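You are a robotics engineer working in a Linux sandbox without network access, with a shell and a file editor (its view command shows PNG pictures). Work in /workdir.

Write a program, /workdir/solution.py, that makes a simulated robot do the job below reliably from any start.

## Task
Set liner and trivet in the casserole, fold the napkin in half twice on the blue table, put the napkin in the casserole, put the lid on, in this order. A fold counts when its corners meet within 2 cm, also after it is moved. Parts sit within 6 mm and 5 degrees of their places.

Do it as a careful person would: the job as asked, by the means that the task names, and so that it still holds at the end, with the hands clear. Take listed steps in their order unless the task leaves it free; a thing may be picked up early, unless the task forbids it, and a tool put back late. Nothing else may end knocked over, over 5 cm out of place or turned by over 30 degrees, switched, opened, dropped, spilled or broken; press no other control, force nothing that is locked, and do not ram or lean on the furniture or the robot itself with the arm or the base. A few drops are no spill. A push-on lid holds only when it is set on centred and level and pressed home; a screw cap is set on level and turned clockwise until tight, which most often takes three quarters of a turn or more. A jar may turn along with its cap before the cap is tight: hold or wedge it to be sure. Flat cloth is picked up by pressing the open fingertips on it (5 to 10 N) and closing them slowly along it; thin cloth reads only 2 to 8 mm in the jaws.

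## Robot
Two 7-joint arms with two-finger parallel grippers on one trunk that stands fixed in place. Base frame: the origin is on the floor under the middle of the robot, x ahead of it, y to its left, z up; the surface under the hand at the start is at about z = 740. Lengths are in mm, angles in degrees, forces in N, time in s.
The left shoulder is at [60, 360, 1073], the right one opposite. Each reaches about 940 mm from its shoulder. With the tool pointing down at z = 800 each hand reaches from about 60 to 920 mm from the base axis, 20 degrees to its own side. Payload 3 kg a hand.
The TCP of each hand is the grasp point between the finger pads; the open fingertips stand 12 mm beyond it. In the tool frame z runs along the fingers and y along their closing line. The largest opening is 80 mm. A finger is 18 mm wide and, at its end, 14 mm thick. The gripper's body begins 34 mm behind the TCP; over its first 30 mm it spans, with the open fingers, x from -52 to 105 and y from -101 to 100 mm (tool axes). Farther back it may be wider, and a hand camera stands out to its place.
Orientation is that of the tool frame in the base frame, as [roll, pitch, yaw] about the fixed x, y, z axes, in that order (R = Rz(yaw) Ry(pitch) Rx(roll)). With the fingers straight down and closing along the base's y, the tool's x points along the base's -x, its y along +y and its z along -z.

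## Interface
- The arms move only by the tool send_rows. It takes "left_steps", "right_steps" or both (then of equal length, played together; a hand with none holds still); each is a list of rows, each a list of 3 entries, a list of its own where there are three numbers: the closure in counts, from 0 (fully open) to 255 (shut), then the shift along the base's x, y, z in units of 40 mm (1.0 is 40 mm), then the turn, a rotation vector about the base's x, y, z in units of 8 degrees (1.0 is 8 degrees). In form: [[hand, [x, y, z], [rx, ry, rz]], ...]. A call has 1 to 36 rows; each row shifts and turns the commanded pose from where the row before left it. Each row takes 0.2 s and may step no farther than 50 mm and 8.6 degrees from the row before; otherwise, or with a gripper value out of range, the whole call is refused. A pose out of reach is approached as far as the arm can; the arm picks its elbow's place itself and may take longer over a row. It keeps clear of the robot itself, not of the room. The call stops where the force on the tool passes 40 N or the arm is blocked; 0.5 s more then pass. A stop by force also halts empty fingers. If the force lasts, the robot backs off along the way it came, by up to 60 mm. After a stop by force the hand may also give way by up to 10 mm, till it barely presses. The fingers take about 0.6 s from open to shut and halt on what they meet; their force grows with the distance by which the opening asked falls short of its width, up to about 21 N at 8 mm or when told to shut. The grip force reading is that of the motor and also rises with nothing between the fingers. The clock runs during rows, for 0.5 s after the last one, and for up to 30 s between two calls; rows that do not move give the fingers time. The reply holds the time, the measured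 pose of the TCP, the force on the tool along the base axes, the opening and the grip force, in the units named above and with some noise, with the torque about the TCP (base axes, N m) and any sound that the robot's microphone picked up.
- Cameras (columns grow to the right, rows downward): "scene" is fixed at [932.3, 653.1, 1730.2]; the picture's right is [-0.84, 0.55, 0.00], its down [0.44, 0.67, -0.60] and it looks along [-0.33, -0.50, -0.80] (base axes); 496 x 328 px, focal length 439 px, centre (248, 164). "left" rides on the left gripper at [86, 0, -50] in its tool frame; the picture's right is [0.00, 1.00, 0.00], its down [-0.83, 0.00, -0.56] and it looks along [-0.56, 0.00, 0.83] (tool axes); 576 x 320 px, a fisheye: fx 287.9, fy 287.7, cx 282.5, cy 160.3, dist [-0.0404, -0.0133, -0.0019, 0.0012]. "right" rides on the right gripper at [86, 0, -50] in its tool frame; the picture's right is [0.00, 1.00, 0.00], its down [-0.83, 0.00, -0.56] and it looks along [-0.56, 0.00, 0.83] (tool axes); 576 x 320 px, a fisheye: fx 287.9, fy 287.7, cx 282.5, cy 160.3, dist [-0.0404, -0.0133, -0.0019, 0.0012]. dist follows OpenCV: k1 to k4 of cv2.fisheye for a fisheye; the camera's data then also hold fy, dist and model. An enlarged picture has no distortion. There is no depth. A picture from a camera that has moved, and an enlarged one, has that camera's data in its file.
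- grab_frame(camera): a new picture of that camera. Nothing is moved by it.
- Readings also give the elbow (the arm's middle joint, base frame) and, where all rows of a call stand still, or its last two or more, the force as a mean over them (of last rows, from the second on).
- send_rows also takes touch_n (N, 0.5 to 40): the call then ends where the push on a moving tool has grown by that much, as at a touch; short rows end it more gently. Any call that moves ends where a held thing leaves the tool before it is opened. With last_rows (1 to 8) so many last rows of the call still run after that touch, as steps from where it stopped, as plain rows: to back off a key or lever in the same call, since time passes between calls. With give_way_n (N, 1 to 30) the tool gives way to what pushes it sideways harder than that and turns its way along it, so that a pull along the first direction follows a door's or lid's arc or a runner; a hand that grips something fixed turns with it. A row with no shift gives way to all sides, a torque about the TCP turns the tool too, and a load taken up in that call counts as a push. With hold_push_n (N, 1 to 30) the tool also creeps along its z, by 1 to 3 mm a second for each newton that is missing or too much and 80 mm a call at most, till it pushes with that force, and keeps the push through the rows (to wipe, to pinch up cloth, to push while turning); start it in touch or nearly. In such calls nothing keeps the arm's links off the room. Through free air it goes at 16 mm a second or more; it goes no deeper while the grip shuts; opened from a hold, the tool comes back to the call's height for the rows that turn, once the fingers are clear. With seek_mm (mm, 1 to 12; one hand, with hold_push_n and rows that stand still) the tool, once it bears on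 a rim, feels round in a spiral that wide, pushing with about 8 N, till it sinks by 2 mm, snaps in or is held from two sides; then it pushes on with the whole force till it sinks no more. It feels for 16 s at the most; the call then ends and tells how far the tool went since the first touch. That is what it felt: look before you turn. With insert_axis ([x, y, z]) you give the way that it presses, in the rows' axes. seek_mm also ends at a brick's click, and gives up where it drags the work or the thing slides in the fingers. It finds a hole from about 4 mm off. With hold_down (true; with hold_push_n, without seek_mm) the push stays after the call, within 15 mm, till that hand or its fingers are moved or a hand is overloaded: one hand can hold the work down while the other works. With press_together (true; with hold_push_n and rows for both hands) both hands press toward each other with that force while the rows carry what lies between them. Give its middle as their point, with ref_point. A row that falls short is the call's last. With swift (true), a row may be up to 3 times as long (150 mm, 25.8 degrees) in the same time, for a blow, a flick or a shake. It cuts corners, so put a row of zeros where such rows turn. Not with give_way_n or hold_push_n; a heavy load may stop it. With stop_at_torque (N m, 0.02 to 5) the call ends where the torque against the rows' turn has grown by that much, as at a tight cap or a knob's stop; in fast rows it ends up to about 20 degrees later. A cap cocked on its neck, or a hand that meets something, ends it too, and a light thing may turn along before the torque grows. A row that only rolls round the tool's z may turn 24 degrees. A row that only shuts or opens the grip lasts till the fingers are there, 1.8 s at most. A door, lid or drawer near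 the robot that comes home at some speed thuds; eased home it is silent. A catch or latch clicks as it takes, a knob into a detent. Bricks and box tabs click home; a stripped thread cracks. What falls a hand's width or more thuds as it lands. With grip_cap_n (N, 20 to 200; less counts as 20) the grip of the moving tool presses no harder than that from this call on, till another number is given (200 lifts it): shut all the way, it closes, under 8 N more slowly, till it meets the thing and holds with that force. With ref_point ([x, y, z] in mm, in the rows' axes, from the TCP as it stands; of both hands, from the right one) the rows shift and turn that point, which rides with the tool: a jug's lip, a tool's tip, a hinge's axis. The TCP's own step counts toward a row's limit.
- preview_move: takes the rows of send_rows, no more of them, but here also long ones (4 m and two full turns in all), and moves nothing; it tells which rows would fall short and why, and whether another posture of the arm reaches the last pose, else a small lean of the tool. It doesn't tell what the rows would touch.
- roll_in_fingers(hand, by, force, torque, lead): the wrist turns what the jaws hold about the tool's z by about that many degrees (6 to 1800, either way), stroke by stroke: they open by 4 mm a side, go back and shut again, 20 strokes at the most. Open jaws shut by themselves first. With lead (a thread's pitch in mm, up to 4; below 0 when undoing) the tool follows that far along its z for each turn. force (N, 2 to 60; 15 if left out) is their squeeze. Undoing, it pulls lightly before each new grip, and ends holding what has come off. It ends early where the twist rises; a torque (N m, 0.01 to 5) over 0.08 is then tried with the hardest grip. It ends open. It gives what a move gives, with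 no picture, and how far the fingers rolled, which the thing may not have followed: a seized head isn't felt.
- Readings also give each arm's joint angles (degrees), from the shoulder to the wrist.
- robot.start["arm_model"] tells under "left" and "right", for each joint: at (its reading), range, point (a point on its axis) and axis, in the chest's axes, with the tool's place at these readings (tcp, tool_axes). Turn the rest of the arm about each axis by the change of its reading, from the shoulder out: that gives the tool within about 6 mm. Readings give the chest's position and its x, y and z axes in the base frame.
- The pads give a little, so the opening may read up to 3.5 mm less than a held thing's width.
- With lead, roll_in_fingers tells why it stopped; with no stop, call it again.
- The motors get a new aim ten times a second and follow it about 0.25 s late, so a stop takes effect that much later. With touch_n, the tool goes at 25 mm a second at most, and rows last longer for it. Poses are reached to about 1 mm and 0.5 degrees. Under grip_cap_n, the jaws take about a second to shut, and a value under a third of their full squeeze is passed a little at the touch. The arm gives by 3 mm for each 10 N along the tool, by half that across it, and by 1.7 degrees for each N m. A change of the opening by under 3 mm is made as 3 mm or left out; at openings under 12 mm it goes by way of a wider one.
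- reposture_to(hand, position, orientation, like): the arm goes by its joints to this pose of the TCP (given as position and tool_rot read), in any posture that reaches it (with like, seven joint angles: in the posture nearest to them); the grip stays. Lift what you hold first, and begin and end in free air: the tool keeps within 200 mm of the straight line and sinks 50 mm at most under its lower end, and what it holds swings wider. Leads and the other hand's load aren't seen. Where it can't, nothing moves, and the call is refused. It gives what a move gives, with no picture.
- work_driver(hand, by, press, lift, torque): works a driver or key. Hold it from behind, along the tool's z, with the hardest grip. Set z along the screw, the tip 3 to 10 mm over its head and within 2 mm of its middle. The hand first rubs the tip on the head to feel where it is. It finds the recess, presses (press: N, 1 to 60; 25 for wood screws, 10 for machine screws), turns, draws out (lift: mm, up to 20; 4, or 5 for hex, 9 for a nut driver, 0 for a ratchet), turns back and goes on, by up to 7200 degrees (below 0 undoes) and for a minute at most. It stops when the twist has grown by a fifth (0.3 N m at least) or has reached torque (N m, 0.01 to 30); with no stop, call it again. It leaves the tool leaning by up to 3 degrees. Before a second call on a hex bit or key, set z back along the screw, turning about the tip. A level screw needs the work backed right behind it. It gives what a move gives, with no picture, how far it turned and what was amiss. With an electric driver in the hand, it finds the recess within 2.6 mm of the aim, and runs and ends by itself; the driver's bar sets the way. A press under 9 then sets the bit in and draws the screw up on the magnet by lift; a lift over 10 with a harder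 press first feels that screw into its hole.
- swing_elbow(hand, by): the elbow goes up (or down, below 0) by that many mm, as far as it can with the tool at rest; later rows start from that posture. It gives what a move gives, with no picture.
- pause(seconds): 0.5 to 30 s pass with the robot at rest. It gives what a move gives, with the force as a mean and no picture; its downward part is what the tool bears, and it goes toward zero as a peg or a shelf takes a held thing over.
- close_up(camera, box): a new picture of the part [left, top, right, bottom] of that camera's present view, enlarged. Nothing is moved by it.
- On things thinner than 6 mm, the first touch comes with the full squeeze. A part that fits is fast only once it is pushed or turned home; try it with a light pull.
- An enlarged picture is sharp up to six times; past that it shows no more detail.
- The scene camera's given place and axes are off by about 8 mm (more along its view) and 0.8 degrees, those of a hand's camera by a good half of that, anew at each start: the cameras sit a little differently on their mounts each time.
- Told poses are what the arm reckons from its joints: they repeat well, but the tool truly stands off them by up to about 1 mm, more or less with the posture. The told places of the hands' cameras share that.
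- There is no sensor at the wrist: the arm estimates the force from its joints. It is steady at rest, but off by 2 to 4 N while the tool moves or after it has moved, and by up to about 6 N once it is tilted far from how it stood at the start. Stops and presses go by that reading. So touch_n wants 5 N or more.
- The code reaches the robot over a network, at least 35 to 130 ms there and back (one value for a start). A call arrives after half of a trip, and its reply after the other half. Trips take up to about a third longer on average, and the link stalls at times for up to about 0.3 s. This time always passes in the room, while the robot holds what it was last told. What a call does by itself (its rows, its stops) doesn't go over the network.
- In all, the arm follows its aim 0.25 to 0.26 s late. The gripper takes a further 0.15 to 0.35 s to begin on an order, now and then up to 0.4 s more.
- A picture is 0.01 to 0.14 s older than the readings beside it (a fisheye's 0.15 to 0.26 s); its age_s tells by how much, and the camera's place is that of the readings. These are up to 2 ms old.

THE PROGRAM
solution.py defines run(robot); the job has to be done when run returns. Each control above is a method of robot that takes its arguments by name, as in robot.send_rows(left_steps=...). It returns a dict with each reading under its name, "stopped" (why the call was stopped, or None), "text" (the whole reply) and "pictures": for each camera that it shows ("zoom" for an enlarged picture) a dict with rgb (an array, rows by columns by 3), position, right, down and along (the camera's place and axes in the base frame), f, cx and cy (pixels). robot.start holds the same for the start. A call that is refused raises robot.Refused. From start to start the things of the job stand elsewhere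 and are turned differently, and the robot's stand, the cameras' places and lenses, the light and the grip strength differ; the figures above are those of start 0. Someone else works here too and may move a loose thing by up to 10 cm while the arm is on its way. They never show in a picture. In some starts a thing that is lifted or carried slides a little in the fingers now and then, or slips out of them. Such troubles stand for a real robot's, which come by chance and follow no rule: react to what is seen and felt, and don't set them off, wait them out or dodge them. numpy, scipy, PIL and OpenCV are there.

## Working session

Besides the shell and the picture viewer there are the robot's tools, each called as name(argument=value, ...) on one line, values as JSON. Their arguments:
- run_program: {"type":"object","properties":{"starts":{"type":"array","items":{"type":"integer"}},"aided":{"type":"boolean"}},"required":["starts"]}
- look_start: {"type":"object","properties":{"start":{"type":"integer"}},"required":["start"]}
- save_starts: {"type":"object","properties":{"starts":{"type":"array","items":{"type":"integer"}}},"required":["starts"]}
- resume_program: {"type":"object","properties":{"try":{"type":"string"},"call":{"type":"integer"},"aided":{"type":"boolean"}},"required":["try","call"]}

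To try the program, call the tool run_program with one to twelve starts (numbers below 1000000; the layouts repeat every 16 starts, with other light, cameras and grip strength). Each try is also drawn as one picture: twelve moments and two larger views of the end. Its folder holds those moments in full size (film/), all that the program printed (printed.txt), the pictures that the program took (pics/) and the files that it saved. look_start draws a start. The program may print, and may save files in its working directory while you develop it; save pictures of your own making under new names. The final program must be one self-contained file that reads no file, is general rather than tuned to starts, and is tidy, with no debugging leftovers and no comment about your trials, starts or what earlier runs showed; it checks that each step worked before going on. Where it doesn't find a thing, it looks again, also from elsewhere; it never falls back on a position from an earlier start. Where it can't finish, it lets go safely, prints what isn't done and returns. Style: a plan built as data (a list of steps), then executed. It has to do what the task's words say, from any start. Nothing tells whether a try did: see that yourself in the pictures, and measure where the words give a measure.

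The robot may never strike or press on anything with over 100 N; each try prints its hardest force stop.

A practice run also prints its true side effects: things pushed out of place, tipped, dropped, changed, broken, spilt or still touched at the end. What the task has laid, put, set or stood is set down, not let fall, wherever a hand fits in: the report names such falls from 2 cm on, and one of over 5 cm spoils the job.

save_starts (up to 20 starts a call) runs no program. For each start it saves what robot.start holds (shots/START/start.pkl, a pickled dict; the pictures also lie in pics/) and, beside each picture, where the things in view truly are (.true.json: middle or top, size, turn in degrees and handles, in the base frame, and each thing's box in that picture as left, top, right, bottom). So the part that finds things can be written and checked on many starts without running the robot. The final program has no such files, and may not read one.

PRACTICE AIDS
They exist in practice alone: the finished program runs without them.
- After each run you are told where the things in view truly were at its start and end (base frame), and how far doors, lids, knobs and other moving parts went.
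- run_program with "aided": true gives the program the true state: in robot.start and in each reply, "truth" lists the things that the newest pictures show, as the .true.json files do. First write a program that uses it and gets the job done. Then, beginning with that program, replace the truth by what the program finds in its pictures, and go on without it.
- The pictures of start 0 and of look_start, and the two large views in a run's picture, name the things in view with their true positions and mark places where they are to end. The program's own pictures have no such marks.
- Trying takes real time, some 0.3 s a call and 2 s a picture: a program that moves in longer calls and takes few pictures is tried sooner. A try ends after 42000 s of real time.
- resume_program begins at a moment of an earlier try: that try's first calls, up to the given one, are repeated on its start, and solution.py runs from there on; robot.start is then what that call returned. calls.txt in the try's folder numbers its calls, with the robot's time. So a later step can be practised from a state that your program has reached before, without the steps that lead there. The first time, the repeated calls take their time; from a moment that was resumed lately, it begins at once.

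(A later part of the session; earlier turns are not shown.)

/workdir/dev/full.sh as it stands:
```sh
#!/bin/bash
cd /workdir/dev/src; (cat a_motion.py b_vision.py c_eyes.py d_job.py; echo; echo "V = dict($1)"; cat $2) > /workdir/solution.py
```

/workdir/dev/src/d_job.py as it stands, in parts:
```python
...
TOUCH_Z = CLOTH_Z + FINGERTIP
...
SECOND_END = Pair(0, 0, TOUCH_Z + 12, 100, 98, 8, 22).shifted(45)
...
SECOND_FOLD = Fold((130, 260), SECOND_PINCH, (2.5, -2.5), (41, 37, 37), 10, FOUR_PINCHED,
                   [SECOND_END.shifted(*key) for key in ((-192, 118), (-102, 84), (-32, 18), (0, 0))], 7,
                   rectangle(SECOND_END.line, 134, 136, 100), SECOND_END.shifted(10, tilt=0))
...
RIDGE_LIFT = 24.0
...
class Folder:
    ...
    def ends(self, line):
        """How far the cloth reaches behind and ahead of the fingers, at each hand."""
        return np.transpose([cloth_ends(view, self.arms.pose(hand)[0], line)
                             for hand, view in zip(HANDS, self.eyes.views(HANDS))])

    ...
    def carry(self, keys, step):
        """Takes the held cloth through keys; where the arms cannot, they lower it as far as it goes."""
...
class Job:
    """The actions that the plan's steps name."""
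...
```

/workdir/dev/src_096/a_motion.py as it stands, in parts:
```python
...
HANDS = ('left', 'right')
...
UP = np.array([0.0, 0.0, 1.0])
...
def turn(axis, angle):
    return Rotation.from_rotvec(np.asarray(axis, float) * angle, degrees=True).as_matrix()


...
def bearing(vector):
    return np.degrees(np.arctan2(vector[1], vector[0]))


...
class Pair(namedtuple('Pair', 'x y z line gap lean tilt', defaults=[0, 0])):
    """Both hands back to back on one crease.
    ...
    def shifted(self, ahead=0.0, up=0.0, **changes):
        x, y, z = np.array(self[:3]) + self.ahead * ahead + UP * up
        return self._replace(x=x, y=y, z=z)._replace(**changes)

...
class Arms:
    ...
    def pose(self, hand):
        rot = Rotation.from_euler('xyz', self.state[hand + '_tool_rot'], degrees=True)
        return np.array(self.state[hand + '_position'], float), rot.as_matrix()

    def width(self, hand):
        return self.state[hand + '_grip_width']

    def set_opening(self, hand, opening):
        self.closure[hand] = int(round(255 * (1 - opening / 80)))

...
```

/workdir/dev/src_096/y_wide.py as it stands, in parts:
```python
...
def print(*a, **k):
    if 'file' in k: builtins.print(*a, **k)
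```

View /workdir/dev/m.png

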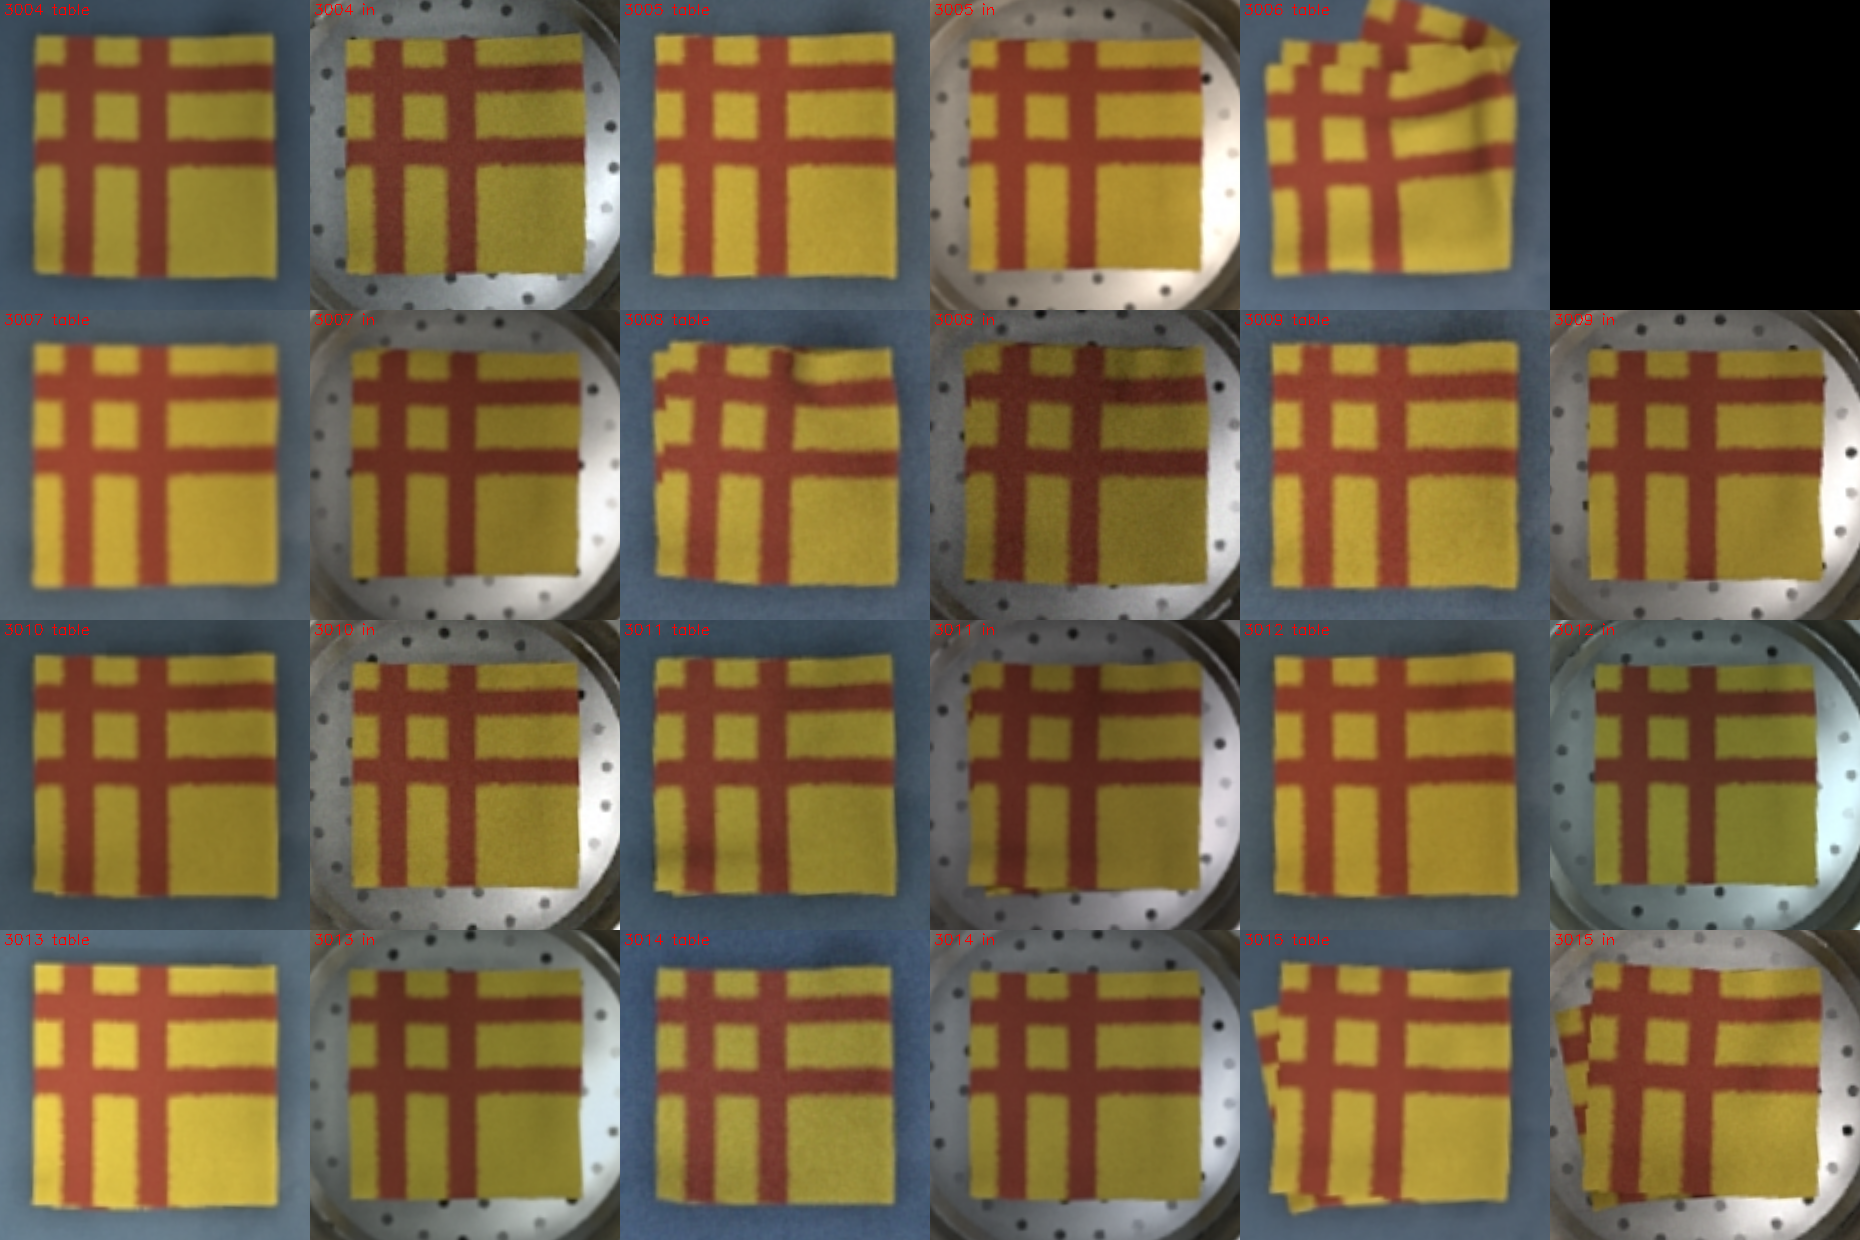

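```bash
cd /workdir/dev; cat src/r_p4.py; cat fs.py; for s in 3006 3008 3011 3015; do echo $s; awk '{printf "%s:%s ", $1, substr($4,1,4)} END{print ""}' ../runs/096_start$s/calls.txt | cut -d' ' -f150-260; done
```

```text
def own_now(robot):
    for cam in ('right', 'scene', 'left'):
        for t in robot.grab_frame(camera=cam)['truth']:
            if t['name'] == 'napkin': return np.array(t['own_corners'])
def run(robot):
    v = dict(aim=0, along=0, opening=41, push=10, parts=None); v.update(V)
    job = Job(robot); arms, f = job.arms, job.folder
    L, R = arms.pose('left')[0], arms.pose('right')[0]
    line = bearing(L - R); e = heading(line + 90)
    pair = Pair(*((L + R) / 2 + v['along'] * heading(line))[:2], TOUCH_Z, line, 100, v.get('lean', 8)).shifted(v['aim'])
    o0 = 41 if arms.width('left') > 39 else 37
    for h in HANDS: arms.set_opening(h, o0)
    C0 = own_now(robot)
    if v['aim'] or v['along'] or 'lean' in v: arms.move_all(pair.shifted(up=6).poses(), 3)
    o = v['opening']
    if o != o0: arms.grip(HANDS, 50); arms.grip(HANDS, o)
    def show():
        d = (C0 - own_now(robot)) @ e * np.sign((C0 - C0.mean(0)) @ e)
        print(np.round((arms.pose('right')[0] - at(C0.mean(0), 752)) @ turn(UP, line), 1).tolist(), np.round(np.array(arms.state['right_contact_force']) @ turn(UP, line)).astype(int), 'w', [arms.width(h) for h in HANDS], 'd', d.round().astype(int)[[0, 1, 3, 2]])
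    arms.slide_jaws([o] * 8, hold_push_n=v['push'])
    for part in v['parts'] or [[*np.linspace(o, 13, 8 if o > 37 else 7)[1:], 0, 0, 0]]:
        if v['parts']: show()
        arms.slide_jaws(part, hold_push_n=v['push'])
    show(); print(arms.state['text'][:v.get('text', 0)], arms.state['stopped'])
    arms.move_pair([pair, pair.shifted(up=24)], 4); robot.pause(seconds=0.5); show()
    held = pair.shifted(up=RIDGE_LIFT, gap=98)
    f.carry([held, held._replace(z=TOUCH_Z + 140), held._replace(z=TOUCH_Z + 140, tilt=22)], 10); robot.pause(seconds=1)
    C = own_now(robot); print([arms.width(h) for h in HANDS], C[:, 2] - 740)
import glob,sys,re
for r in [a for a in sys.argv[1:] if a!='-v']:
    for f in sorted(glob.glob(f'/workdir/runs/{r}_start*/log.txt'),key=lambda f:int(re.findall(r'start(\d+)',f)[0])):
        out=[re.findall(r'start(\d+)',f)[0]+':']; on=False; want=False
        for l in open(f):
            l=re.sub(r'\s+',' ',l).replace('. ',' ').replace('.]',']').replace('[ ','[').replace(' ]',']')
            if 'in half again' in l: on=True
            if '== put the lid' in l: on=False
            if not on: continue
            if ' variant' in l: out.append('\n   V'+l.split('variant ')[1].strip().replace(' ','/'))
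            if ' cloth' in l and 'own' in l and not want and int(re.findall(r'S (\d+)',l)[0])>200:
                o=eval(re.findall(r'own (\S+)',l)[0]); out.append('e%d,%d l%d,%d'%(o[0][0],o[1][0],o[3][1]-o[0][1],o[2][1]-o[1][1]))
            if ' extent' in l and 'drawn' not in l and '-v' not in sys.argv: continue
            if ' extent' in l: out.append(l.split('extent ')[1].strip().replace(' ',',').replace(',w,',' w').replace(',drawn,',' d') if '[40,40' not in l else '')
            if 'regrasp' in l: out.append('RE'+l.split('regrasp ')[1].replace('variant ','').replace(' ','')[:6])
            if '!!' in l: out.append('!!')
            if ' release' in l: want=True; out.append('r'+l.split('release ')[1].strip().replace(' ',','))
            if ' scoop' in l: out.append('| sc'+l.split('scoop ')[1].strip().replace(' ',','))
            if want and ' cloth' in l:
                want=False; out.append(re.findall(r'\d+x\d+',l)[0] if 'x' in l else 'none')
                if 'own' in l:
                    o=eval(re.findall(r'own (\S+)',l)[0]); S=int(re.findall(r'S (\d+)',l)[0])
                    out.append('S%d'%S+str([[p[0]-o[0][0],p[1]-o[0][1]] for p in o[1:]]).replace(' ',''))
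        print(*out)
3006
150:grab 151:send 152:repo 153:send 154:repo 155:send 156:send 157:paus 158:grab 159:send 160:send 161:send 162:send 163:paus 164:grab 165:grab 166:send 167:send 168:send 169:send 170:send 171:send 172:repo 173:send 174:repo 175:paus 176:grab 177:repo 178:paus 179:grab 180:send 181:repo 182:send 183:repo 184:send 185:send 186:paus 187:grab 188:send 189:send 190:send 191:send 192:paus 193:grab 194:grab 195:send 196:send 197:send 198:send 199:send 200:send 201:repo 202:send 203:repo 204:paus 205:grab 206:send 207:repo 208:send 209:repo 210:send 211:send 212:paus 213:grab 214:send 215:send 216:send 217:send 218:paus 219:grab 220:grab 221:send 222:send 223:send 224:send 225:send 226:send 227:repo 228:send 229:repo 230:paus 231:grab 232:send 233:repo 234:send 235:repo 236:send 237:send 238:paus 239:grab 240:send 241:send 242:send 243:send 244:paus 245:grab 246:grab 247:send 248:send 249:send 250:send 251:send 252:send 253:repo 254:send 255:repo 256:paus 257:grab 258:send 259:repo 260:send
3008
150:paus 151:grab 152:send 153:send 154:send 155:send 156:send 157:send 158:send 159:send 160:repo 161:repo 162:paus 163:grab 164:repo 165:repo 166:paus 167:grab 168:repo 169:send 170:send 171:send 172:send 173:repo 174:paus 175:grab 176:send 177:repo 178:send 179:repo 180:send 181:send 182:paus 183:grab 184:send 185:send 186:send 187:send 188:paus 189:grab 190:grab 191:send 192:send 193:send 194:send 195:send 196:send 197:repo 198:send 199:repo 200:paus 201:grab 202:repo 203:paus 204:grab 205:send 206:repo 207:send 208:repo 209:send 210:send 211:paus 212:grab 213:send 214:send 215:send 216:send 217:paus 218:grab 219:grab 220:send 221:send 222:send 223:send 224:send 225:send 226:repo 227:send 228:repo 229:paus 230:grab 231:send 232:repo 233:send 234:repo 235:send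 236:send 237:paus 238:grab 239:send 240:send 241:send 242:send 243:paus 244:grab 245:grab 246:send 247:send 248:send 249:send 250:send 251:send 252:repo 253:send 254:repo 255:paus 256:grab 257:send 258:repo 259:send 260:repo
3011
150:grab 151:send 152:send 153:send 154:send 155:paus 156:grab 157:grab 158:send 159:send 160:send 161:send 162:send 163:send 164:repo 165:send 166:repo 167:paus 168:grab 169:repo 170:paus 171:grab 172:send 173:repo 174:send 175:repo 176:send 177:send 178:paus 179:grab 180:send 181:send 182:send 183:send 184:paus 185:grab 186:grab 187:send 188:send 189:send 190:send 191:send 192:send 193:repo 194:send 195:repo 196:paus 197:grab 198:send 199:repo 200:send 201:repo 202:send 203:send 204:paus 205:grab 206:send 207:send 208:send 209:send 210:paus 211:grab 212:grab 213:send 214:send 215:send 216:send 217:send 218:send 219:repo 220:send 221:repo 222:paus 223:grab 224:send 225:repo 226:send 227:repo 228:send 229:send 230:paus 231:grab 232:send 233:send 234:send 235:send 236:paus 237:grab 238:grab 239:send 240:send 241:send 242:send 243:send 244:send 245:repo 246:send 247:repo 248:paus 249:grab 250:send 251:repo 252:send 253:repo 254:send 255:send 256:paus 257:grab 258:send 259:send 260:send
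3015
150:send 151:send 152:send 153:send 154:send 155:send 156:repo 157:send 158:repo 159:paus 160:grab 161:repo 162:paus 163:grab 164:send 165:repo 166:send 167:repo 168:send 169:send 170:paus 171:grab 172:send 173:send 174:send 175:send 176:paus 177:grab 178:grab 179:send 180:send 181:send 182:send 183:send 184:send 185:repo 186:send 187:repo 188:paus 189:grab 190:send 191:repo 192:send 193:repo 194:send 195:send 196:paus 197:grab 198:send 199:send 200:send 201:send 202:paus 203:grab 204:grab 205:send 206:send 207:send 208:send 209:send 210:send 211:repo 212:send 213:repo 214:paus 215:grab 216:send 217:repo 218:send 219:repo 220:send 221:send 222:paus 223:grab 224:send 225:send 226:send 227:send 228:paus 229:grab 230:grab 231:send 232:send 233:send 234:send 235:send 236:send 237:repo 238:send 239:repo 240:paus 241:grab 242:send 243:repo 244:send 245:repo 246:send 247:send 248:paus 249:grab 250:send 251:send 252:send 253:send 254:paus 255:grab 256:grab 257:send 258:send 259:send 260:send
```

```bash
cd /workdir/dev; cat > src/r_p5.py <<'E'

def own_now(robot):
    for cam in ('right', 'scene', 'left'):
        for t in robot.grab_frame(camera=cam)['truth']:
            if t['name'] == 'napkin': return np.array(t['own_corners'])
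def run(robot):
    np.set_printoptions(precision=1, suppress=True)
    job = Job(robot); arms, f = job.arms, job.folder
    L, R = arms.pose('left')[0], arms.pose('right')[0]
    line = bearing(L - R)
    pair = Pair(*((L + R) / 2)[:2], TOUCH_Z, line, 100, 8)
    for h in HANDS: arms.set_opening(h, 0)
    print([arms.width(h) for h in HANDS], f.ends(line).T.tolist(), [arms.width(h) for h in HANDS])
    print(((own_now(robot) - pair[:3]) @ turn(UP, line))[:, :2].round().tolist())
    way = [key._replace(line=line) for key in SECOND_FOLD.way]
    end = pair._replace(z=SECOND_END.z, gap=98, tilt=22).shifted(90)
    way = [end.shifted(*key) for key in ((-192, 118), (-102, 84), (-32, 18), (0, 0))]
    held = pair.shifted(up=RIDGE_LIFT, gap=98)
    f.carry([held, held._replace(z=TOUCH_Z + 140), held._replace(z=TOUCH_Z + 140, tilt=22)], 10); robot.pause(seconds=1)
    C = own_now(robot); print([arms.width(h) for h in HANDS], C[:, 2] - 740, ((C - C[0]) @ turn(UP, line)).round().tolist())
E
./full.sh '' r_p5.py
```

```text
(no output)
```

resume_program(try="096_start3006", call=192, aided=true)

```text
start 3006: the program ran to its end; ended at 343 s after 7 calls; force stops 0; side effects: roti cloth is still touched; picture: runs/097_start3006/film.png
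truly, at the start (base frame, mm): casserole middle [563.0, -42.0, 768.0], turned -86.0 degrees; steel liner middle [593.0, -367.0, 767.0], turned 60.0 degrees; steel trivet middle [511.0, 587.0, 750.0], turned 79.0 degrees; napkin middle [545.0, 233.0, 741.0], its own corners [[408.0, 352.0, 741.0], [431.0, 94.0, 742.0], [682.0, 113.0, 743.0], [666.0, 371.0, 742.0]], 100% lying open; blue table top [750.0, 100.0, 740.0], turned -90.0 degrees; casserole top [563.0, -42.0, 756.0], turned -86.0 degrees; casserole lid middle [882.0, 107.0, 763.0], turned -92.0 degrees
truly, at the end (base frame, mm): casserole middle [563.0, -42.0, 768.0], turned -86.0 degrees; steel liner middle [565.0, -43.0, 775.0], turned 60.0 degrees; steel trivet middle [563.0, -42.0, 762.0], turned 83.0 degrees; napkin middle [540.0, 272.0, 823.0], its own corners [[567.0, 261.0, 741.0], [553.0, 247.0, 740.0], [579.0, 216.0, 768.0], [602.0, 234.0, 772.0]], 8% lying open; blue table top [750.0, 100.0, 740.0], turned -90.0 degrees; casserole lid middle [882.0, 107.0, 763.0], turned -92.0 degrees
[3.4, 1.9] [[120.0, 111.0], [116.0, 97.5]] [3.4, 1.9]
[[-54.0, -121.0], [-52.0, 119.0], [-64.0, 110.0], [-66.0, -109.0]]
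[3.4, 1.9] [ 1.  0. 28. 32.] [[0.0, 0.0, 0.0], [-0.0, 20.0, -1.0], [-41.0, 23.0, 27.0], [-44.0, -6.0, 31.0]]
```

resume_program(try="096_start3008", call=217, aided=true)

```text
start 3008: the program ran to its end; ended at 368 s after 7 calls; force stops 0; side effects: roti cloth is still touched; picture: runs/098_start3008/film.png
truly, at the start (base frame, mm): casserole middle [498.0, -149.0, 768.0], turned -96.0 degrees; steel liner middle [669.0, -461.0, 767.0], turned -122.0 degrees; steel trivet middle [554.0, 423.0, 750.0], turned 29.0 degrees; napkin middle [500.0, 133.0, 741.0], its own corners [[367.0, 257.0, 741.0], [380.0, -2.0, 742.0], [632.0, 8.0, 743.0], [626.0, 267.0, 742.0]], 100% lying open; blue table top [700.0, 0.0, 740.0], turned -90.0 degrees; casserole top [498.0, -149.0, 756.0], turned -96.0 degrees; casserole lid middle [856.0, 51.0, 763.0], turned -134.0 degrees
truly, at the end (base frame, mm): casserole middle [497.0, -149.0, 768.0], turned -96.0 degrees; steel liner middle [496.0, -149.0, 775.0], turned -125.0 degrees; steel trivet middle [496.0, -150.0, 762.0], turned 29.0 degrees; napkin middle [509.0, 194.0, 824.0], its own corners [[534.0, 180.0, 741.0], [523.0, 173.0, 741.0], [557.0, 139.0, 772.0], [572.0, 159.0, 772.0]], 9% lying open; blue table top [700.0, 0.0, 740.0], turned -90.0 degrees; casserole lid middle [856.0, 51.0, 763.0], turned -134.0 degrees
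[3.2, 1.9] [[132.5, 132.0], [123.5, 114.0]] [3.2, 1.9]
[[-61.0, -112.0], [-56.0, 111.0], [-71.0, 99.0], [-66.0, -110.0]]
[3.2, 1.9] [ 1.  1. 32. 32.] [[0.0, 0.0, 0.0], [3.0, 13.0, 0.0], [-45.0, 12.0, 31.0], [-42.0, -12.0, 31.0]]
```

resume_program(try="096_start3011", call=184, aided=true)

```text
start 3011: the program ran to its end; ended at 317 s after 7 calls; force stops 0; side effects: roti cloth is still touched; picture: runs/099_start3011/film.png
truly, at the start (base frame, mm): casserole middle [482.0, -195.0, 768.0], turned -89.0 degrees; steel liner middle [469.0, -516.0, 767.0], turned 132.0 degrees; steel trivet middle [603.0, 375.0, 750.0], turned 15.0 degrees; napkin middle [520.0, 88.0, 741.0], its own corners [[384.0, 208.0, 741.0], [405.0, -50.0, 743.0], [656.0, -33.0, 743.0], [642.0, 225.0, 742.0]], 100% lying open; blue table top [700.0, -50.0, 740.0], turned -90.0 degrees; casserole top [482.0, -195.0, 756.0], turned -89.0 degrees; casserole lid middle [850.0, -39.0, 763.0], turned 21.0 degrees
truly, at the end (base frame, mm): casserole middle [482.0, -195.0, 768.0], turned -89.0 degrees; napkin middle [529.0, 145.0, 825.0], its own corners [[565.0, 121.0, 749.0], [559.0, 114.0, 750.0], [561.0, 90.0, 767.0], [587.0, 108.0, 772.0]], 7% lying open; casserole lid middle [850.0, -39.0, 763.0], turned 21.0 degrees
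[2.1, 1.8] [[123.5, 120.5], [109.5, 107.0]] [2.1, 1.8]
[[-56.0, -118.0], [-48.0, 121.0], [-62.0, 109.0], [-67.0, -107.0]]
[2.1, 1.8] [ 9. 10. 27. 32.] [[0.0, 0.0, 0.0], [-1.0, 9.0, 1.0], [-19.0, 24.0, 18.0], [-25.0, -7.0, 23.0]]
```

resume_program(try="096_start3015", call=176, aided=true)

```text
start 3015: the program ran to its end; ended at 310 s after 7 calls; force stops 0; side effects: roti cloth is still touched; picture: runs/100_start3015/film.png
truly, at the start (base frame, mm): casserole middle [624.0, -67.0, 768.0], turned -89.0 degrees; steel liner middle [652.0, -337.0, 767.0], turned -5.0 degrees; steel trivet middle [688.0, 542.0, 750.0], turned 50.0 degrees; napkin middle [620.0, 238.0, 741.0], its own corners [[484.0, 358.0, 741.0], [505.0, 100.0, 743.0], [756.0, 117.0, 743.0], [742.0, 375.0, 742.0]], 100% lying open; blue table top [800.0, 100.0, 740.0], turned -90.0 degrees; casserole top [624.0, -67.0, 756.0], turned -89.0 degrees; casserole lid middle [902.0, 143.0, 763.0], turned 88.0 degrees
truly, at the end (base frame, mm): casserole middle [625.0, -67.0, 768.0], turned -90.0 degrees; steel liner middle [626.0, -67.0, 775.0], turned -7.0 degrees; steel trivet middle [627.0, -65.0, 762.0], turned 52.0 degrees; napkin middle [583.0, 239.0, 821.0], its own corners [[605.0, 233.0, 741.0], [588.0, 203.0, 740.0], [629.0, 191.0, 764.0], [645.0, 200.0, 770.0]], 9% lying open; blue table top [800.0, 100.0, 740.0], turned -90.0 degrees; casserole top [625.0, -67.0, 756.0], turned -90.0 degrees; casserole lid middle [902.0, 143.0, 763.0], turned 88.0 degrees
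[4.0, 2.0] [[116.0, 113.0], [110.0, 122.5]] [4.0, 2.0]
[[-55.0, -122.0], [-50.0, 122.0], [-62.0, 112.0], [-66.0, -109.0]]
[4.0, 2.0] [ 1.  0. 24. 30.] [[0.0, 0.0, 0.0], [-9.0, 33.0, -1.0], [-47.0, 12.0, 23.0], [-52.0, -5.0, 29.0]]
```

```bash
cd /workdir/dev; ./full.sh 'along=-2.5' r_p4.py
```

```text
(no output)
```

resume_program(try="096_start3006", call=187, aided=true)

```text
start 3006: the program ran to its end; ended at 342 s after 12 calls; force stops 0; side effects: roti cloth is still touched; picture: runs/101_start3006/film.png
truly, at the start (base frame, mm): casserole middle [563.0, -42.0, 768.0], turned -86.0 degrees; steel liner middle [593.0, -367.0, 767.0], turned 60.0 degrees; steel trivet middle [511.0, 587.0, 750.0], turned 79.0 degrees; napkin middle [545.0, 233.0, 741.0], its own corners [[408.0, 352.0, 741.0], [431.0, 94.0, 742.0], [682.0, 113.0, 743.0], [666.0, 371.0, 742.0]], 100% lying open; blue table top [750.0, 100.0, 740.0], turned -90.0 degrees; casserole top [563.0, -42.0, 756.0], turned -86.0 degrees; casserole lid middle [882.0, 107.0, 763.0], turned -92.0 degrees
truly, at the end (base frame, mm): casserole middle [563.0, -42.0, 768.0], turned -86.0 degrees; steel liner middle [565.0, -43.0, 775.0], turned 60.0 degrees; steel trivet middle [563.0, -42.0, 762.0], turned 83.0 degrees; napkin middle [547.0, 266.0, 828.0], its own corners [[594.0, 228.0, 767.0], [582.0, 219.0, 768.0], [580.0, 211.0, 768.0], [605.0, 229.0, 776.0]], 7% lying open; blue table top [750.0, 100.0, 740.0], turned -90.0 degrees; casserole top [563.0, -42.0, 756.0], turned -86.0 degrees; casserole lid middle [882.0, 107.0, 763.0], turned -92.0 degrees
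[13.7, -6.2, 2.7] [ 1  1 10] w [4.4, 7.4] d [13 19 16 20]
 None
[12.4, -3.8, 26.1] [ 1  0 -1] w [4.2, 2.7] d [28 23 30 24]
[4.2, 2.7] [27. 28. 28. 36.]
```

resume_program(try="096_start3008", call=212, aided=true)

```text
start 3008: the program ran to its end; ended at 368 s after 12 calls; force stops 0; side effects: roti cloth is still touched; picture: runs/102_start3008/film.png
truly, at the start (base frame, mm): casserole middle [498.0, -149.0, 768.0], turned -96.0 degrees; steel liner middle [669.0, -461.0, 767.0], turned -122.0 degrees; steel trivet middle [554.0, 423.0, 750.0], turned 29.0 degrees; napkin middle [500.0, 133.0, 741.0], its own corners [[367.0, 257.0, 741.0], [380.0, -2.0, 742.0], [632.0, 8.0, 743.0], [626.0, 267.0, 742.0]], 100% lying open; blue table top [700.0, 0.0, 740.0], turned -90.0 degrees; casserole top [498.0, -149.0, 756.0], turned -96.0 degrees; casserole lid middle [856.0, 51.0, 763.0], turned -134.0 degrees
truly, at the end (base frame, mm): casserole middle [497.0, -149.0, 768.0], turned -96.0 degrees; steel liner middle [496.0, -149.0, 775.0], turned -125.0 degrees; steel trivet middle [496.0, -150.0, 762.0], turned 29.0 degrees; napkin middle [507.0, 196.0, 825.0], its own corners [[522.0, 182.0, 742.0], [520.0, 182.0, 741.0], [544.0, 134.0, 768.0], [568.0, 157.0, 771.0]], 10% lying open; blue table top [700.0, 0.0, 740.0], turned -90.0 degrees; casserole top [497.0, -149.0, 756.0], turned -96.0 degrees; casserole lid middle [856.0, 51.0, 763.0], turned -134.0 degrees
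[10.2, -3.1, 3.1] [ 2  0 11] w [2.6, 2.3] d [13 20 15 21]
 None
[8.4, -1.6, 26.7] [ 1 -1 -1] w [2.5, 2.2] d [20 21 21 21]
[2.4, 2.2] [ 2.  1. 28. 31.]
```

resume_program(try="096_start3011", call=179, aided=true)

```text
start 3011: the program ran to its end; ended at 317 s after 12 calls; force stops 0; side effects: roti cloth is still touched; picture: runs/103_start3011/film.png
truly, at the start (base frame, mm): casserole middle [482.0, -195.0, 768.0], turned -89.0 degrees; steel liner middle [469.0, -516.0, 767.0], turned 132.0 degrees; steel trivet middle [603.0, 375.0, 750.0], turned 15.0 degrees; napkin middle [520.0, 88.0, 741.0], its own corners [[384.0, 208.0, 741.0], [405.0, -50.0, 743.0], [656.0, -33.0, 743.0], [642.0, 225.0, 742.0]], 100% lying open; blue table top [700.0, -50.0, 740.0], turned -90.0 degrees; casserole top [482.0, -195.0, 756.0], turned -89.0 degrees; casserole lid middle [850.0, -39.0, 763.0], turned 21.0 degrees
truly, at the end (base frame, mm): casserole middle [482.0, -195.0, 768.0], turned -89.0 degrees; steel liner middle [483.0, -194.0, 775.0], turned 127.0 degrees; steel trivet middle [484.0, -192.0, 762.0], turned 14.0 degrees; napkin middle [533.0, 142.0, 828.0], its own corners [[574.0, 102.0, 764.0], [569.0, 97.0, 765.0], [567.0, 89.0, 767.0], [586.0, 106.0, 771.0]], 7% lying open; blue table top [700.0, -50.0, 740.0], turned -90.0 degrees; casserole top [482.0, -195.0, 756.0], turned -89.0 degrees; casserole lid middle [850.0, -39.0, 763.0], turned 21.0 degrees
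[13.6, -3.7, 3.1] [-4 -2  9] w [4.8, 3.6] d [13 21 13 22]
 None
[12.4, -2.5, 26.0] [ 1 -2 -2] w [2.2, 3.5] d [19 21 18 23]
[2.2, 3.5] [24. 25. 27. 31.]
```

resume_program(try="096_start3015", call=171, aided=true)

```text
start 3015: the program ran to its end; ended at 309 s after 12 calls; force stops 0; side effects: roti cloth is still touched; picture: runs/104_start3015/film.png
truly, at the start (base frame, mm): casserole middle [624.0, -67.0, 768.0], turned -89.0 degrees; steel liner middle [652.0, -337.0, 767.0], turned -5.0 degrees; steel trivet middle [688.0, 542.0, 750.0], turned 50.0 degrees; napkin middle [620.0, 238.0, 741.0], its own corners [[484.0, 358.0, 741.0], [505.0, 100.0, 743.0], [756.0, 117.0, 743.0], [742.0, 375.0, 742.0]], 100% lying open; blue table top [800.0, 100.0, 740.0], turned -90.0 degrees; casserole top [624.0, -67.0, 756.0], turned -89.0 degrees; casserole lid middle [902.0, 143.0, 763.0], turned 88.0 degrees
truly, at the end (base frame, mm): casserole middle [625.0, -67.0, 768.0], turned -90.0 degrees; steel liner middle [626.0, -67.0, 775.0], turned -7.0 degrees; steel trivet middle [627.0, -65.0, 762.0], turned 52.0 degrees; napkin middle [591.0, 231.0, 827.0], its own corners [[634.0, 192.0, 763.0], [631.0, 190.0, 763.0], [631.0, 187.0, 764.0], [646.0, 195.0, 770.0]], 6% lying open; blue table top [800.0, 100.0, 740.0], turned -90.0 degrees; casserole top [625.0, -67.0, 756.0], turned -90.0 degrees; casserole lid middle [902.0, 143.0, 763.0], turned 88.0 degrees
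[14.3, -4.4, 3.8] [-1  0  8] w [4.9, 5.0] d [11 21 12 21]
 None
[12.2, -2.5, 26.2] [ 2  1 -2] w [4.5, 4.9] d [18 22 18 21]
[4.3, 4.9] [23. 23. 24. 30.]
```

```bash
cd /workdir/dev; ls -lt . src | head -70; cat src/y_re.py src/y_p2.py src/y_wide.py src/r_p3.py
```

```text
src:
total 196
-rw-r--r-- 1 agent agent  1188 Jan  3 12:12 r_p5.py
-rw-r--r-- 1 agent agent 27748 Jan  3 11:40 d_job.py
-rw-r--r-- 1 agent agent  1830 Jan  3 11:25 r_p4.py
-rw-r--r-- 1 agent agent   736 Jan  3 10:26 r_cal.py
-rw-r--r-- 1 agent agent   392 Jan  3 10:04 r_sm2.py
-rw-r--r-- 1 agent agent   274 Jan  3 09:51 r_sm.py
-rw-r--r-- 1 agent agent  7056 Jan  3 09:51 z_dev.py
-rw-r--r-- 1 agent agent 13364 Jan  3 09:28 b_vision.py
-rw-r--r-- 1 agent agent 11286 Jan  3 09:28 a_motion.py
-rw-r--r-- 1 agent agent   841 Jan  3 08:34 y_wide.py
-rw-r--r-- 1 agent agent  1912 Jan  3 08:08 r_p3.py
-rw-r--r-- 1 agent agent  1798 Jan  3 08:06 r_trace.py
-rw-r--r-- 1 agent agent   997 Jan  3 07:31 y_drop2.py
-rw-r--r-- 1 agent agent  6093 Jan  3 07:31 c_eyes.py
-rw-r--r-- 1 agent agent   944 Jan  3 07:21 y_drop.py
-rw-r--r-- 1 agent agent   583 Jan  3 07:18 r_show.py
-rw-r--r-- 1 agent agent  1256 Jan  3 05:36 r_pinch.py
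-rw-r--r-- 1 agent agent   398 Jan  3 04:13 y_stress2.py
-rw-r--r-- 1 agent agent  2957 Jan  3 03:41 y_p2.py
-rw-r--r-- 1 agent agent   963 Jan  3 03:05 y_rim.py
-rw-r--r-- 1 agent agent  1061 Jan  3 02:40 x_res.py
-rw-r--r-- 1 agent agent  2344 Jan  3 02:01 y_lay.py
-rw-r--r-- 1 agent agent  2868 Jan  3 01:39 x_elbow.py
-rw-r--r-- 1 agent agent   609 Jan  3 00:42 y_re.py
-rw-r--r-- 1 agent agent  4231 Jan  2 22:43 y_stress.py
-rw-r--r-- 1 agent agent  1503 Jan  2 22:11 y_pinch.py
-rw-r--r-- 1 agent agent   754 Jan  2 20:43 y_lid.py
-rw-r--r-- 1 agent agent  8104 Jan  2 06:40 x_run.py
-rw-r--r-- 1 agent agent  7007 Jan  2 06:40 x_run25.py
-rw-r--r-- 1 agent agent 15499 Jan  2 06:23 x_exp.py

.:
total 14256
drwxr-xr-x 2 agent agent    4096 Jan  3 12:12 src
-rw-r--r-- 1 agent agent 2370938 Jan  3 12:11 m.png
drwxr-xr-x 2 agent agent    4096 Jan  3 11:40 src_096
-rw-r--r-- 1 agent agent   58491 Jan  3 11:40 final_096.py
-rw-r--r-- 1 agent agent    1150 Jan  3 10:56 t9.py
-rwxr-xr-x 1 agent agent    1110 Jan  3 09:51 rs.sh
-rw-r--r-- 1 agent agent     290 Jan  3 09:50 pk.py
-rw-r--r-- 1 agent agent  203887 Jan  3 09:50 m2.png
-rw-r--r-- 1 agent agent   58000 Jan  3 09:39 final_082.py
-rw-r--r-- 1 agent agent    1494 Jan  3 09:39 chk.py
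drwxr-xr-x 2 agent agent    4096 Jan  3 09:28 src_082
-rw-r--r-- 1 agent agent    2468 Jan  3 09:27 t8.py
drwxr-xr-x 2 agent agent    4096 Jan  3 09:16 src_080
-rwxr-xr-x 1 agent agent     140 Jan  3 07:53 full.sh
drwxr-xr-x 2 agent agent    4096 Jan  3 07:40 src_068
-rw-r--r-- 1 agent agent     307 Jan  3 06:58 t7.py
drwxr-xr-x 2 agent agent    4096 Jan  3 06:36 src_060
-rwxr-xr-x 1 agent agent     147 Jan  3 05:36 var.sh
drwxr-xr-x 2 agent agent    4096 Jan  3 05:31 src_040
drwxr-xr-x 2 agent agent    4096 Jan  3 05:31 src_038
drwxr-xr-x 2 agent agent    4096 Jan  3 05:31 src_034
drwxr-xr-x 2 agent agent    4096 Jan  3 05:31 src_031
-rw-r--r-- 1 agent agent     989 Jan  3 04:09 ex2.py
-rw-r--r-- 1 agent agent     993 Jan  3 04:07 p2.py
-rw-r--r-- 1 agent agent    3026 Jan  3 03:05 kin3.py
-rw-r--r-- 1 agent agent     533 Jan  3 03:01 kin4.py
-rw-r--r-- 1 agent agent    1256 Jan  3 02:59 kin2.py
-rw-r--r-- 1 agent agent    2148 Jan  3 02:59 kin.py
-rw-r--r-- 1 agent agent    1269 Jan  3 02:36 rl.py
-rw-r--r-- 1 agent agent     764 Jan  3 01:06 post.py
-rw-r--r-- 1 agent agent    1835 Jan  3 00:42 fs.py
-rw-r--r-- 1 agent agent     983 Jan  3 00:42 t6.py
-rw-r--r-- 1 agent agent     694 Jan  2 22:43 st.py
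-rw-r--r-- 1 agent agent     996 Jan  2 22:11 tr.py
-rwxr-xr-x 1 agent agent     233 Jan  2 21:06 lg.sh
VARS = [(44, 10), (47, 10), (40, 15), (22, 10)]
STARTS = [0, 1, 2, 3, 4, 5, 6, 7, 10, 11, 13, 15]
N = [0]
_fold = Folder.fold
def fold_(f, fold):
    if fold.size[0] == 260:
        end = FIRST_END.shifted(up=7, tilt=22); fold = fold._replace(way=[end.shifted(-155, 120), end])
    else:
        k = int(abs(f.arms.robot.start['left_position'][0] * 10 + f.arms.robot.start['right_position'][1] * 10)) + N[0]; N[0] += 1
        w, push = VARS[k % len(VARS)]; log(' variant', w, push)
        fold = fold._replace(opening=w, push=push)
    _fold(f, fold)
Folder.fold = fold_
PLAN[6] = PLAN[6]._replace(tries=4)

def key(f): return int(abs(f.arms.robot.start['left_position'][0] * 10 + f.arms.robot.start['right_position'][1] * 10))
END = FIRST_END.shifted(up=7, tilt=22)
STRESS = FIRST_FOLD._replace(way=[END.shifted(-162, 122), END])
class Rolled(Pair):
    def poses(self):
        half = heading(self.line) * self.gap / 2
        return {'left': (np.array(self[:3]) + half + UP * 1.0, tool(self.line - 180, self.lean + 8, -self.tilt)),
                'right': (np.array(self[:3]) - half, tool(self.line, self.lean - 8, self.tilt))}
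N = [0]
def trial(job):
    f = job.folder; arms = f.arms
    k = (key(f) + N[0]) % 6
    cloth = f.with_room(SECOND_PINCH)
    opening = 46 if k == 2 else 41
    pair = SECOND_PINCH.about(cloth.centre + (11 if k == 4 else 3) * heading(cloth.line))._replace(line=cloth.line).shifted(-4 * (k == 1))
    if k == 5: pair = pair._replace(gap=102).about(heading(cloth.line))
    f.come_down(pair.shifted(up=6 + 4 * (k == 5)), opening)
    if k == 5:
        arms.move_all(Rolled(*pair.shifted(up=10)).poses(), 4); arms.move_all(Rolled(*pair.shifted(up=6)).poses(), 4)
    b, a, _ = f.extent(pair.line)
    if abs(a - b - 8 * (k == 1)) > 12: raise Trouble('moved')
    N[0] += 1
    log(' variant', k)
    if k == 3:
        arms.slide_jaws([opening] * 8, hands=['left'], hold_push_n=10)
        arms.slide_jaws([*range(opening - 4, 12, -4), 0, 0, 0], hands=['left'], hold_push_n=10)
        f.extent(pair.line)
        arms.slide_jaws([30] * 3, hands=['right'])
        arms.slide_jaws([30] * 8, hands=['right'], hold_push_n=10)
        arms.slide_jaws([*range(26, 12, -4), 0, 0, 0], hands=['right'], hold_push_n=10)
    else:
        arms.slide_jaws([opening] * 8, hold_push_n=10)
        arms.slide_jaws([*range(opening - 4, 12, -4), 0, 0, 0], hold_push_n=10)
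    up = (Rolled if k == 5 else Pair)(*pair.shifted(up=24))
    arms.move_all(up.poses(), 4)
    f.extent(pair.line)
    arms.move_all(type(up)(*pair.shifted(up=6)).poses(), 4)
    arms.slide_jaws([14, 24, 34, 44, 44]); arms.move_all(pair.shifted(up=50, gap=130).poses(), 10)
    arms.move_all(pair._replace(z=CLEAR_Z, gap=220).poses(), 25)
def relay(job):
    f = job.folder
    cloth = f.eyes.locate_cloth(45)
    if not (abs(cloth.length - 130) < 25 and cloth.width > 200): raise Trouble('shape')
    spot = f.free_spot(FIRST_FOLD, cloth.centre)
    slack = np.clip(258 - cloth.width, 0, 45)
    f.scoops = cycle(SCOOPS[:1] if not getattr(f, 'bad', 0) else SCOOPS[1:]); f.bad = 1
    pair = f.scoop(cloth, FIRST_FOLD._replace(way=[FIRST_END._replace(gap=166 - slack)])); f.bad = 0
    way = [k.about(spot) for k in STRESS.way]
    held = pair.shifted(-10, 20, gap=166)
    f.carry([pair, held, held.shifted(-60, tilt=0, z=TOUCH_Z + 136), way[0]], 10)
    f.carry(way, 10); f.release(way[-1]); f.eyes.places[NAPKIN] = at(spot, CLOTH_Z)
PLAN[5] = PLAN[5]._replace(arguments=(STRESS,))
PLAN[6:] = [Step('trial', trial, (), 3), Step('relay', relay, (), 3)] * 6
PLAN[-1:] = []

VARS = [(38, -1, -2), (38, -1, -4), (38, -1, -6), (38, -1, -8)]
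def key(f): return int(abs(f.arms.robot.start['left_position'][0] * 10 + f.arms.robot.start['right_position'][1] * 10))
N = [0]; ALONG = [0]
_fold = Folder.fold
def fold_(f, fold):
    if fold.size[0] == 130:
        o, aim, ALONG[0] = VARS[(key(f) + N[0]) % len(VARS)]; N[0] += 1
        log(' variant', o, aim, ALONG[0])
        f.openings[fold.size] = cycle([o]); f.aims[fold.size] = aim
        if N[0] <= 3: fold = fold._replace(thickness={'left': 9, 'right': 9})
    _fold(f, fold)
Folder.fold = fold_
_wr = Folder.with_room
def with_room(f, *a):
    c = _wr(f, *a); return c._replace(centre=c.centre + ALONG[0] * heading(c.line))
Folder.with_room = with_room
PLAN[7:] = []; PLAN[3:5] = []
import builtins
def print(*a, **k):
    if 'file' in k: builtins.print(*a, **k)

def own_now(robot):
    robot.pause(seconds=0.5)
    for cam in ('right', 'scene', 'left'):
        for t in robot.grab_frame(camera=cam)['truth']:
            if t['name'] == 'napkin': return np.array(t['own_corners'])
def run(robot):
    v = dict(aim=0, along=0, opening=41, push=10, step=4, cap=0, tilts=[22] * 4); v.update(V)
    job = Job(robot); arms, f = job.arms, job.folder
    L, R = arms.pose('left')[0], arms.pose('right')[0]
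    line = bearing(L - R)
    pair = Pair(*((L + R) / 2 + v['along'] * heading(line))[:2], TOUCH_Z, line, 100, 8).shifted(v['aim'])
    for h in HANDS: arms.set_opening(h, 41)
    C0 = own_now(robot)
    if v['aim'] or v['along']: arms.move_all(pair.shifted(up=6).poses(), 3)
    o = v['opening']
    if o != 41: arms.grip(HANDS, o)
    def rel(): return [np.round((arms.pose(h)[0] - at(C0.mean(0), 752)) @ turn(UP, line), 1).tolist() for h in HANDS]
    out = [np.round((C0 - C0.mean(0)) @ heading(line), 1).tolist(), rel()]
    arms.slide_jaws([o] * 8, hold_push_n=v['push']); out += [rel()]
    arms.slide_jaws([*range(o - v['step'], 12, -v['step']), 0, 0, 0], hold_push_n=v['push']); out += [rel()]
    if v['cap']: arms.slide_jaws([0] * 5, grip_cap_n=v['cap'])
    arms.move_pair([pair, pair.shifted(up=24)], 4)
    e = heading(line + 90); d = (C0 - own_now(robot)) @ e * np.sign((C0 - C0.mean(0)) @ e)
    out += ['\nw', [arms.width(h) for h in HANDS], 'd', d.round().astype(int)[[0, 1, 3, 2]]]
    way = [key.about((520, 210))._replace(tilt=t) for key, t in zip(SECOND_FOLD.way, v['tilts'])]
    held = pair.shifted(up=RIDGE_LIFT, gap=way[0].gap)
    f.carry([held, held._replace(z=TOUCH_Z + 132), way[0]], 10); f.carry(way, 7)
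    out += [[arms.width(h) for h in HANDS]]
    f.release(way[-1]); C = own_now(robot)
    print(V, *out, 'S', round(max(np.linalg.norm(a - b) for a in C for b in C)), ((C[1:] - C[0]) @ turn(UP, 100))[:, :2].round().astype(int).tolist())
```

```bash
cd /workdir/dev; grep -l "== relay" ../runs/*/log.txt | sed 's/.*runs.//; s/_start.*//' | uniq -c; cat p2.py; cat t9.py; python3 fs.py 089
```

```text
     11 037
     12 040
import glob,sys,re
r=sys.argv[1]
for f in sorted(glob.glob(f'/workdir/runs/{r}_start*/log.txt'),key=lambda f:int(re.findall(r'start(\d+)',f)[0])):
    out=[re.findall(r'start(\d+)',f)[0]+':']; on=False; last=''
    for l in open(f):
        l=re.sub(r'\s+',' ',l).replace('. ',' ').replace('.]',']').replace('[ ','[').replace(' ]',']')
        if '== trial' in l or 'half again' in l: on=True
        if not on: continue
        if ' cloth' in l and 'own' in l:
            o=eval(re.findall(r'own (\S+)',l)[0]); last=re.findall(r'\d+x\d+',l)[0]+' e%d,%d l%d,%d'%(o[0][0]-o[3][0],o[1][0]-o[2][0],o[3][1]-o[0][1],o[2][1]-o[1][1])
        if ' variant' in l: out.append('\n   V'+l.split('variant ')[1].strip()+' '+last)
        if 'drawn' in l: out.append(l.split('extent ')[1].strip().replace(' ',',').replace(',w,',' w').replace(',drawn,',' d'))
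        if '!!' in l: out.append('!!')
        if ' release' in l: out.append('r'+l.split('release ')[1].strip().replace(' ',','))
    print(*out)
import glob,re,sys,numpy as np
for title,end in (('== fold the napkin in half again','== put'),('== fold the napkin in half\n','== fold the napkin in half again')):
  R=[]
  for r in sys.argv[1:]:
    for f in sorted(glob.glob(f'/workdir/runs/{r}_start*/log.txt')):
        s=open(f).read()
        if title not in s: continue
        own=None
        for l in s.split(title)[1].split(end)[0].split('\n'):
            if ' cloth' in l and 'own' in l: own=np.array(eval(re.findall(r'own (\S+)',l)[0]))
            if 'drawn [' in l:
                a=[float(x) for x in re.findall(r'-?[\d.]+',l.split('extent')[1])]
                if 'again' in title: R.append(((own[2,1]+own[3,1])/2,(own[0,1]+own[1,1])/2,f[14:-8],a))
                else: R.append(((own[0,1]+own[3,1])/2,(own[2,1]+own[1,1])/2,f[14:-8],a))
                break
  print(title.strip(),len(R))
  for m in sorted({r[0] for r in R}):
    A=[r for r in R if r[0]==m]; X=np.array([r[3] for r in A])
    print(' mid',m,'n',len(A),'w',np.median(X[:,4:6],0),'d',np.median(X[:,6:],0),[(r[2][:3]+r[2][9:],r[1],r[3][4:]) for r in A if max(r[3][6:])>25 or min(r[3][6:])<15 or max(r[3][4:6])>6])
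158: e-61,-55 l0,-2 [116,122,108,114] w[4.2,3.8] d[18,25,18,24] r[4.2,3.5] 127x127 S13[[3,9],[-3,13],[-3,1]] | sc[2.6,4.5] r[2.6,4.2] 127x126 S12[[-3,7],[-7,9],[-1,1]]
159: e-59,-57 l0,-1 [118,122,110,113] w[3.7,3.4] d[19,21,19,22] r[3.7,3.3] 127x127 S12[[3,7],[-3,11],[-2,0]] | sc[2.4,4.1] r[2.4,4.1] 126x125 S6[[3,3],[-2,5],[-1,1]]
169: e-59,-57 l0,-2 [120,122,108,111] w[3.4,3.3] d[18,22,19,22] r[3.4,3.3] 128x128 S12[[3,7],[-2,11],[-3,2]] | sc[2.2,4] r[2.2,4] 126x125 S6[[2,3],[-1,5],[-1,1]]
176: e-60,-56 l-1,-1 [120,126,106,112] w[3.5,2.6] d[19,22,20,23] r[3.5,2.6] 128x127 S12[[2,9],[-3,12],[-3,0]] | sc[2.6,4.2] r[2.6,3.8] 126x126 S8[[-1,5],[-5,6],[-2,2]]
178:
180: e-58,-56 l1,-1 [121,123,109,112] w[4.2,3.2] d[19,21,19,21] r[4.2,3.2] 127x129 S11[[3,7],[-2,11],[-3,3]] | sc[2.4,4] r[2.4,3.9] 125x126 S6[[2,1],[-2,5],[-2,2]]
181: e-58,-58 l2,1 [128,124,104,114] w[3.6,8.8] d[20,18,30,20] !! e-59,-62 l7,1 [106,114,95,112] w[3.1,2.9] d[33,20,27,20] !! e-78,-61 l-38,3 !! e-78,-61 l-38,3 !! e-77,-61 l-38,3 !! e-77,-61 l-38,2 !! e-78,-61 l-38,3 !! e-78,-61 l-38,3 !! e-78,-61 l-38,3 !! e-78,-61 l-38,3 !!
182: e-59,-56 l0,-2 [117,124,108,112] w[4,3.6] d[19,22,20,22] r[4,3.3] 127x129 S10[[4,3],[-4,10],[-2,1]] | sc[2.3,3.6] r[2.3,3.6] 127x125 S6[[3,0],[-1,5],[-1,1]]
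183: e-60,-55 l0,0 [120,124,110,112] w[3.6,3.4] d[18,20,20,22] r[3.6,3.4] 127x128 S13[[4,8],[-3,12],[-2,1]] | sc[2.3,3.4] r[2.3,3.4] 126x126 S7[[0,4],[-4,6],[-1,1]]
185: e-57,-58 l0,0 [122,122,108,112] w[3.6,4.3] d[18,23,19,23] r[3.6,4.3] 127x128 S9[[4,3],[-2,7],[-2,-1]] | sc[2.2,2.9] r[2.2,2.9] 126x126 S6[[1,1],[-3,4],[-1,1]]
20004: e-59,-59 l2,1 [124,126,99,114] w[3.7,2.7] d[33,20,34,20] !! e-61,-62 l0,3 [114,116,108,113] w[3.7,4.1] d[18,14,18,16] r[3.7,4.1] 127x127 S7[[1,4],[-3,7],[-4,1]] | sc[2.4,3.1] r[2.4,3.1] 127x126 S9[[-4,4],[-6,6],[-3,1]]
20008: e-59,-56 l-1,1 [119,122,108,111] w[3.6,2.5] d[19,22,19,22] r[3.6,2.5] 127x128 S11[[6,5],[-3,10],[-1,0]] | sc[2.2,4.1] r[2.2,3.9] 125x126 S7[[4,2],[-3,4],[-1,1]]
```

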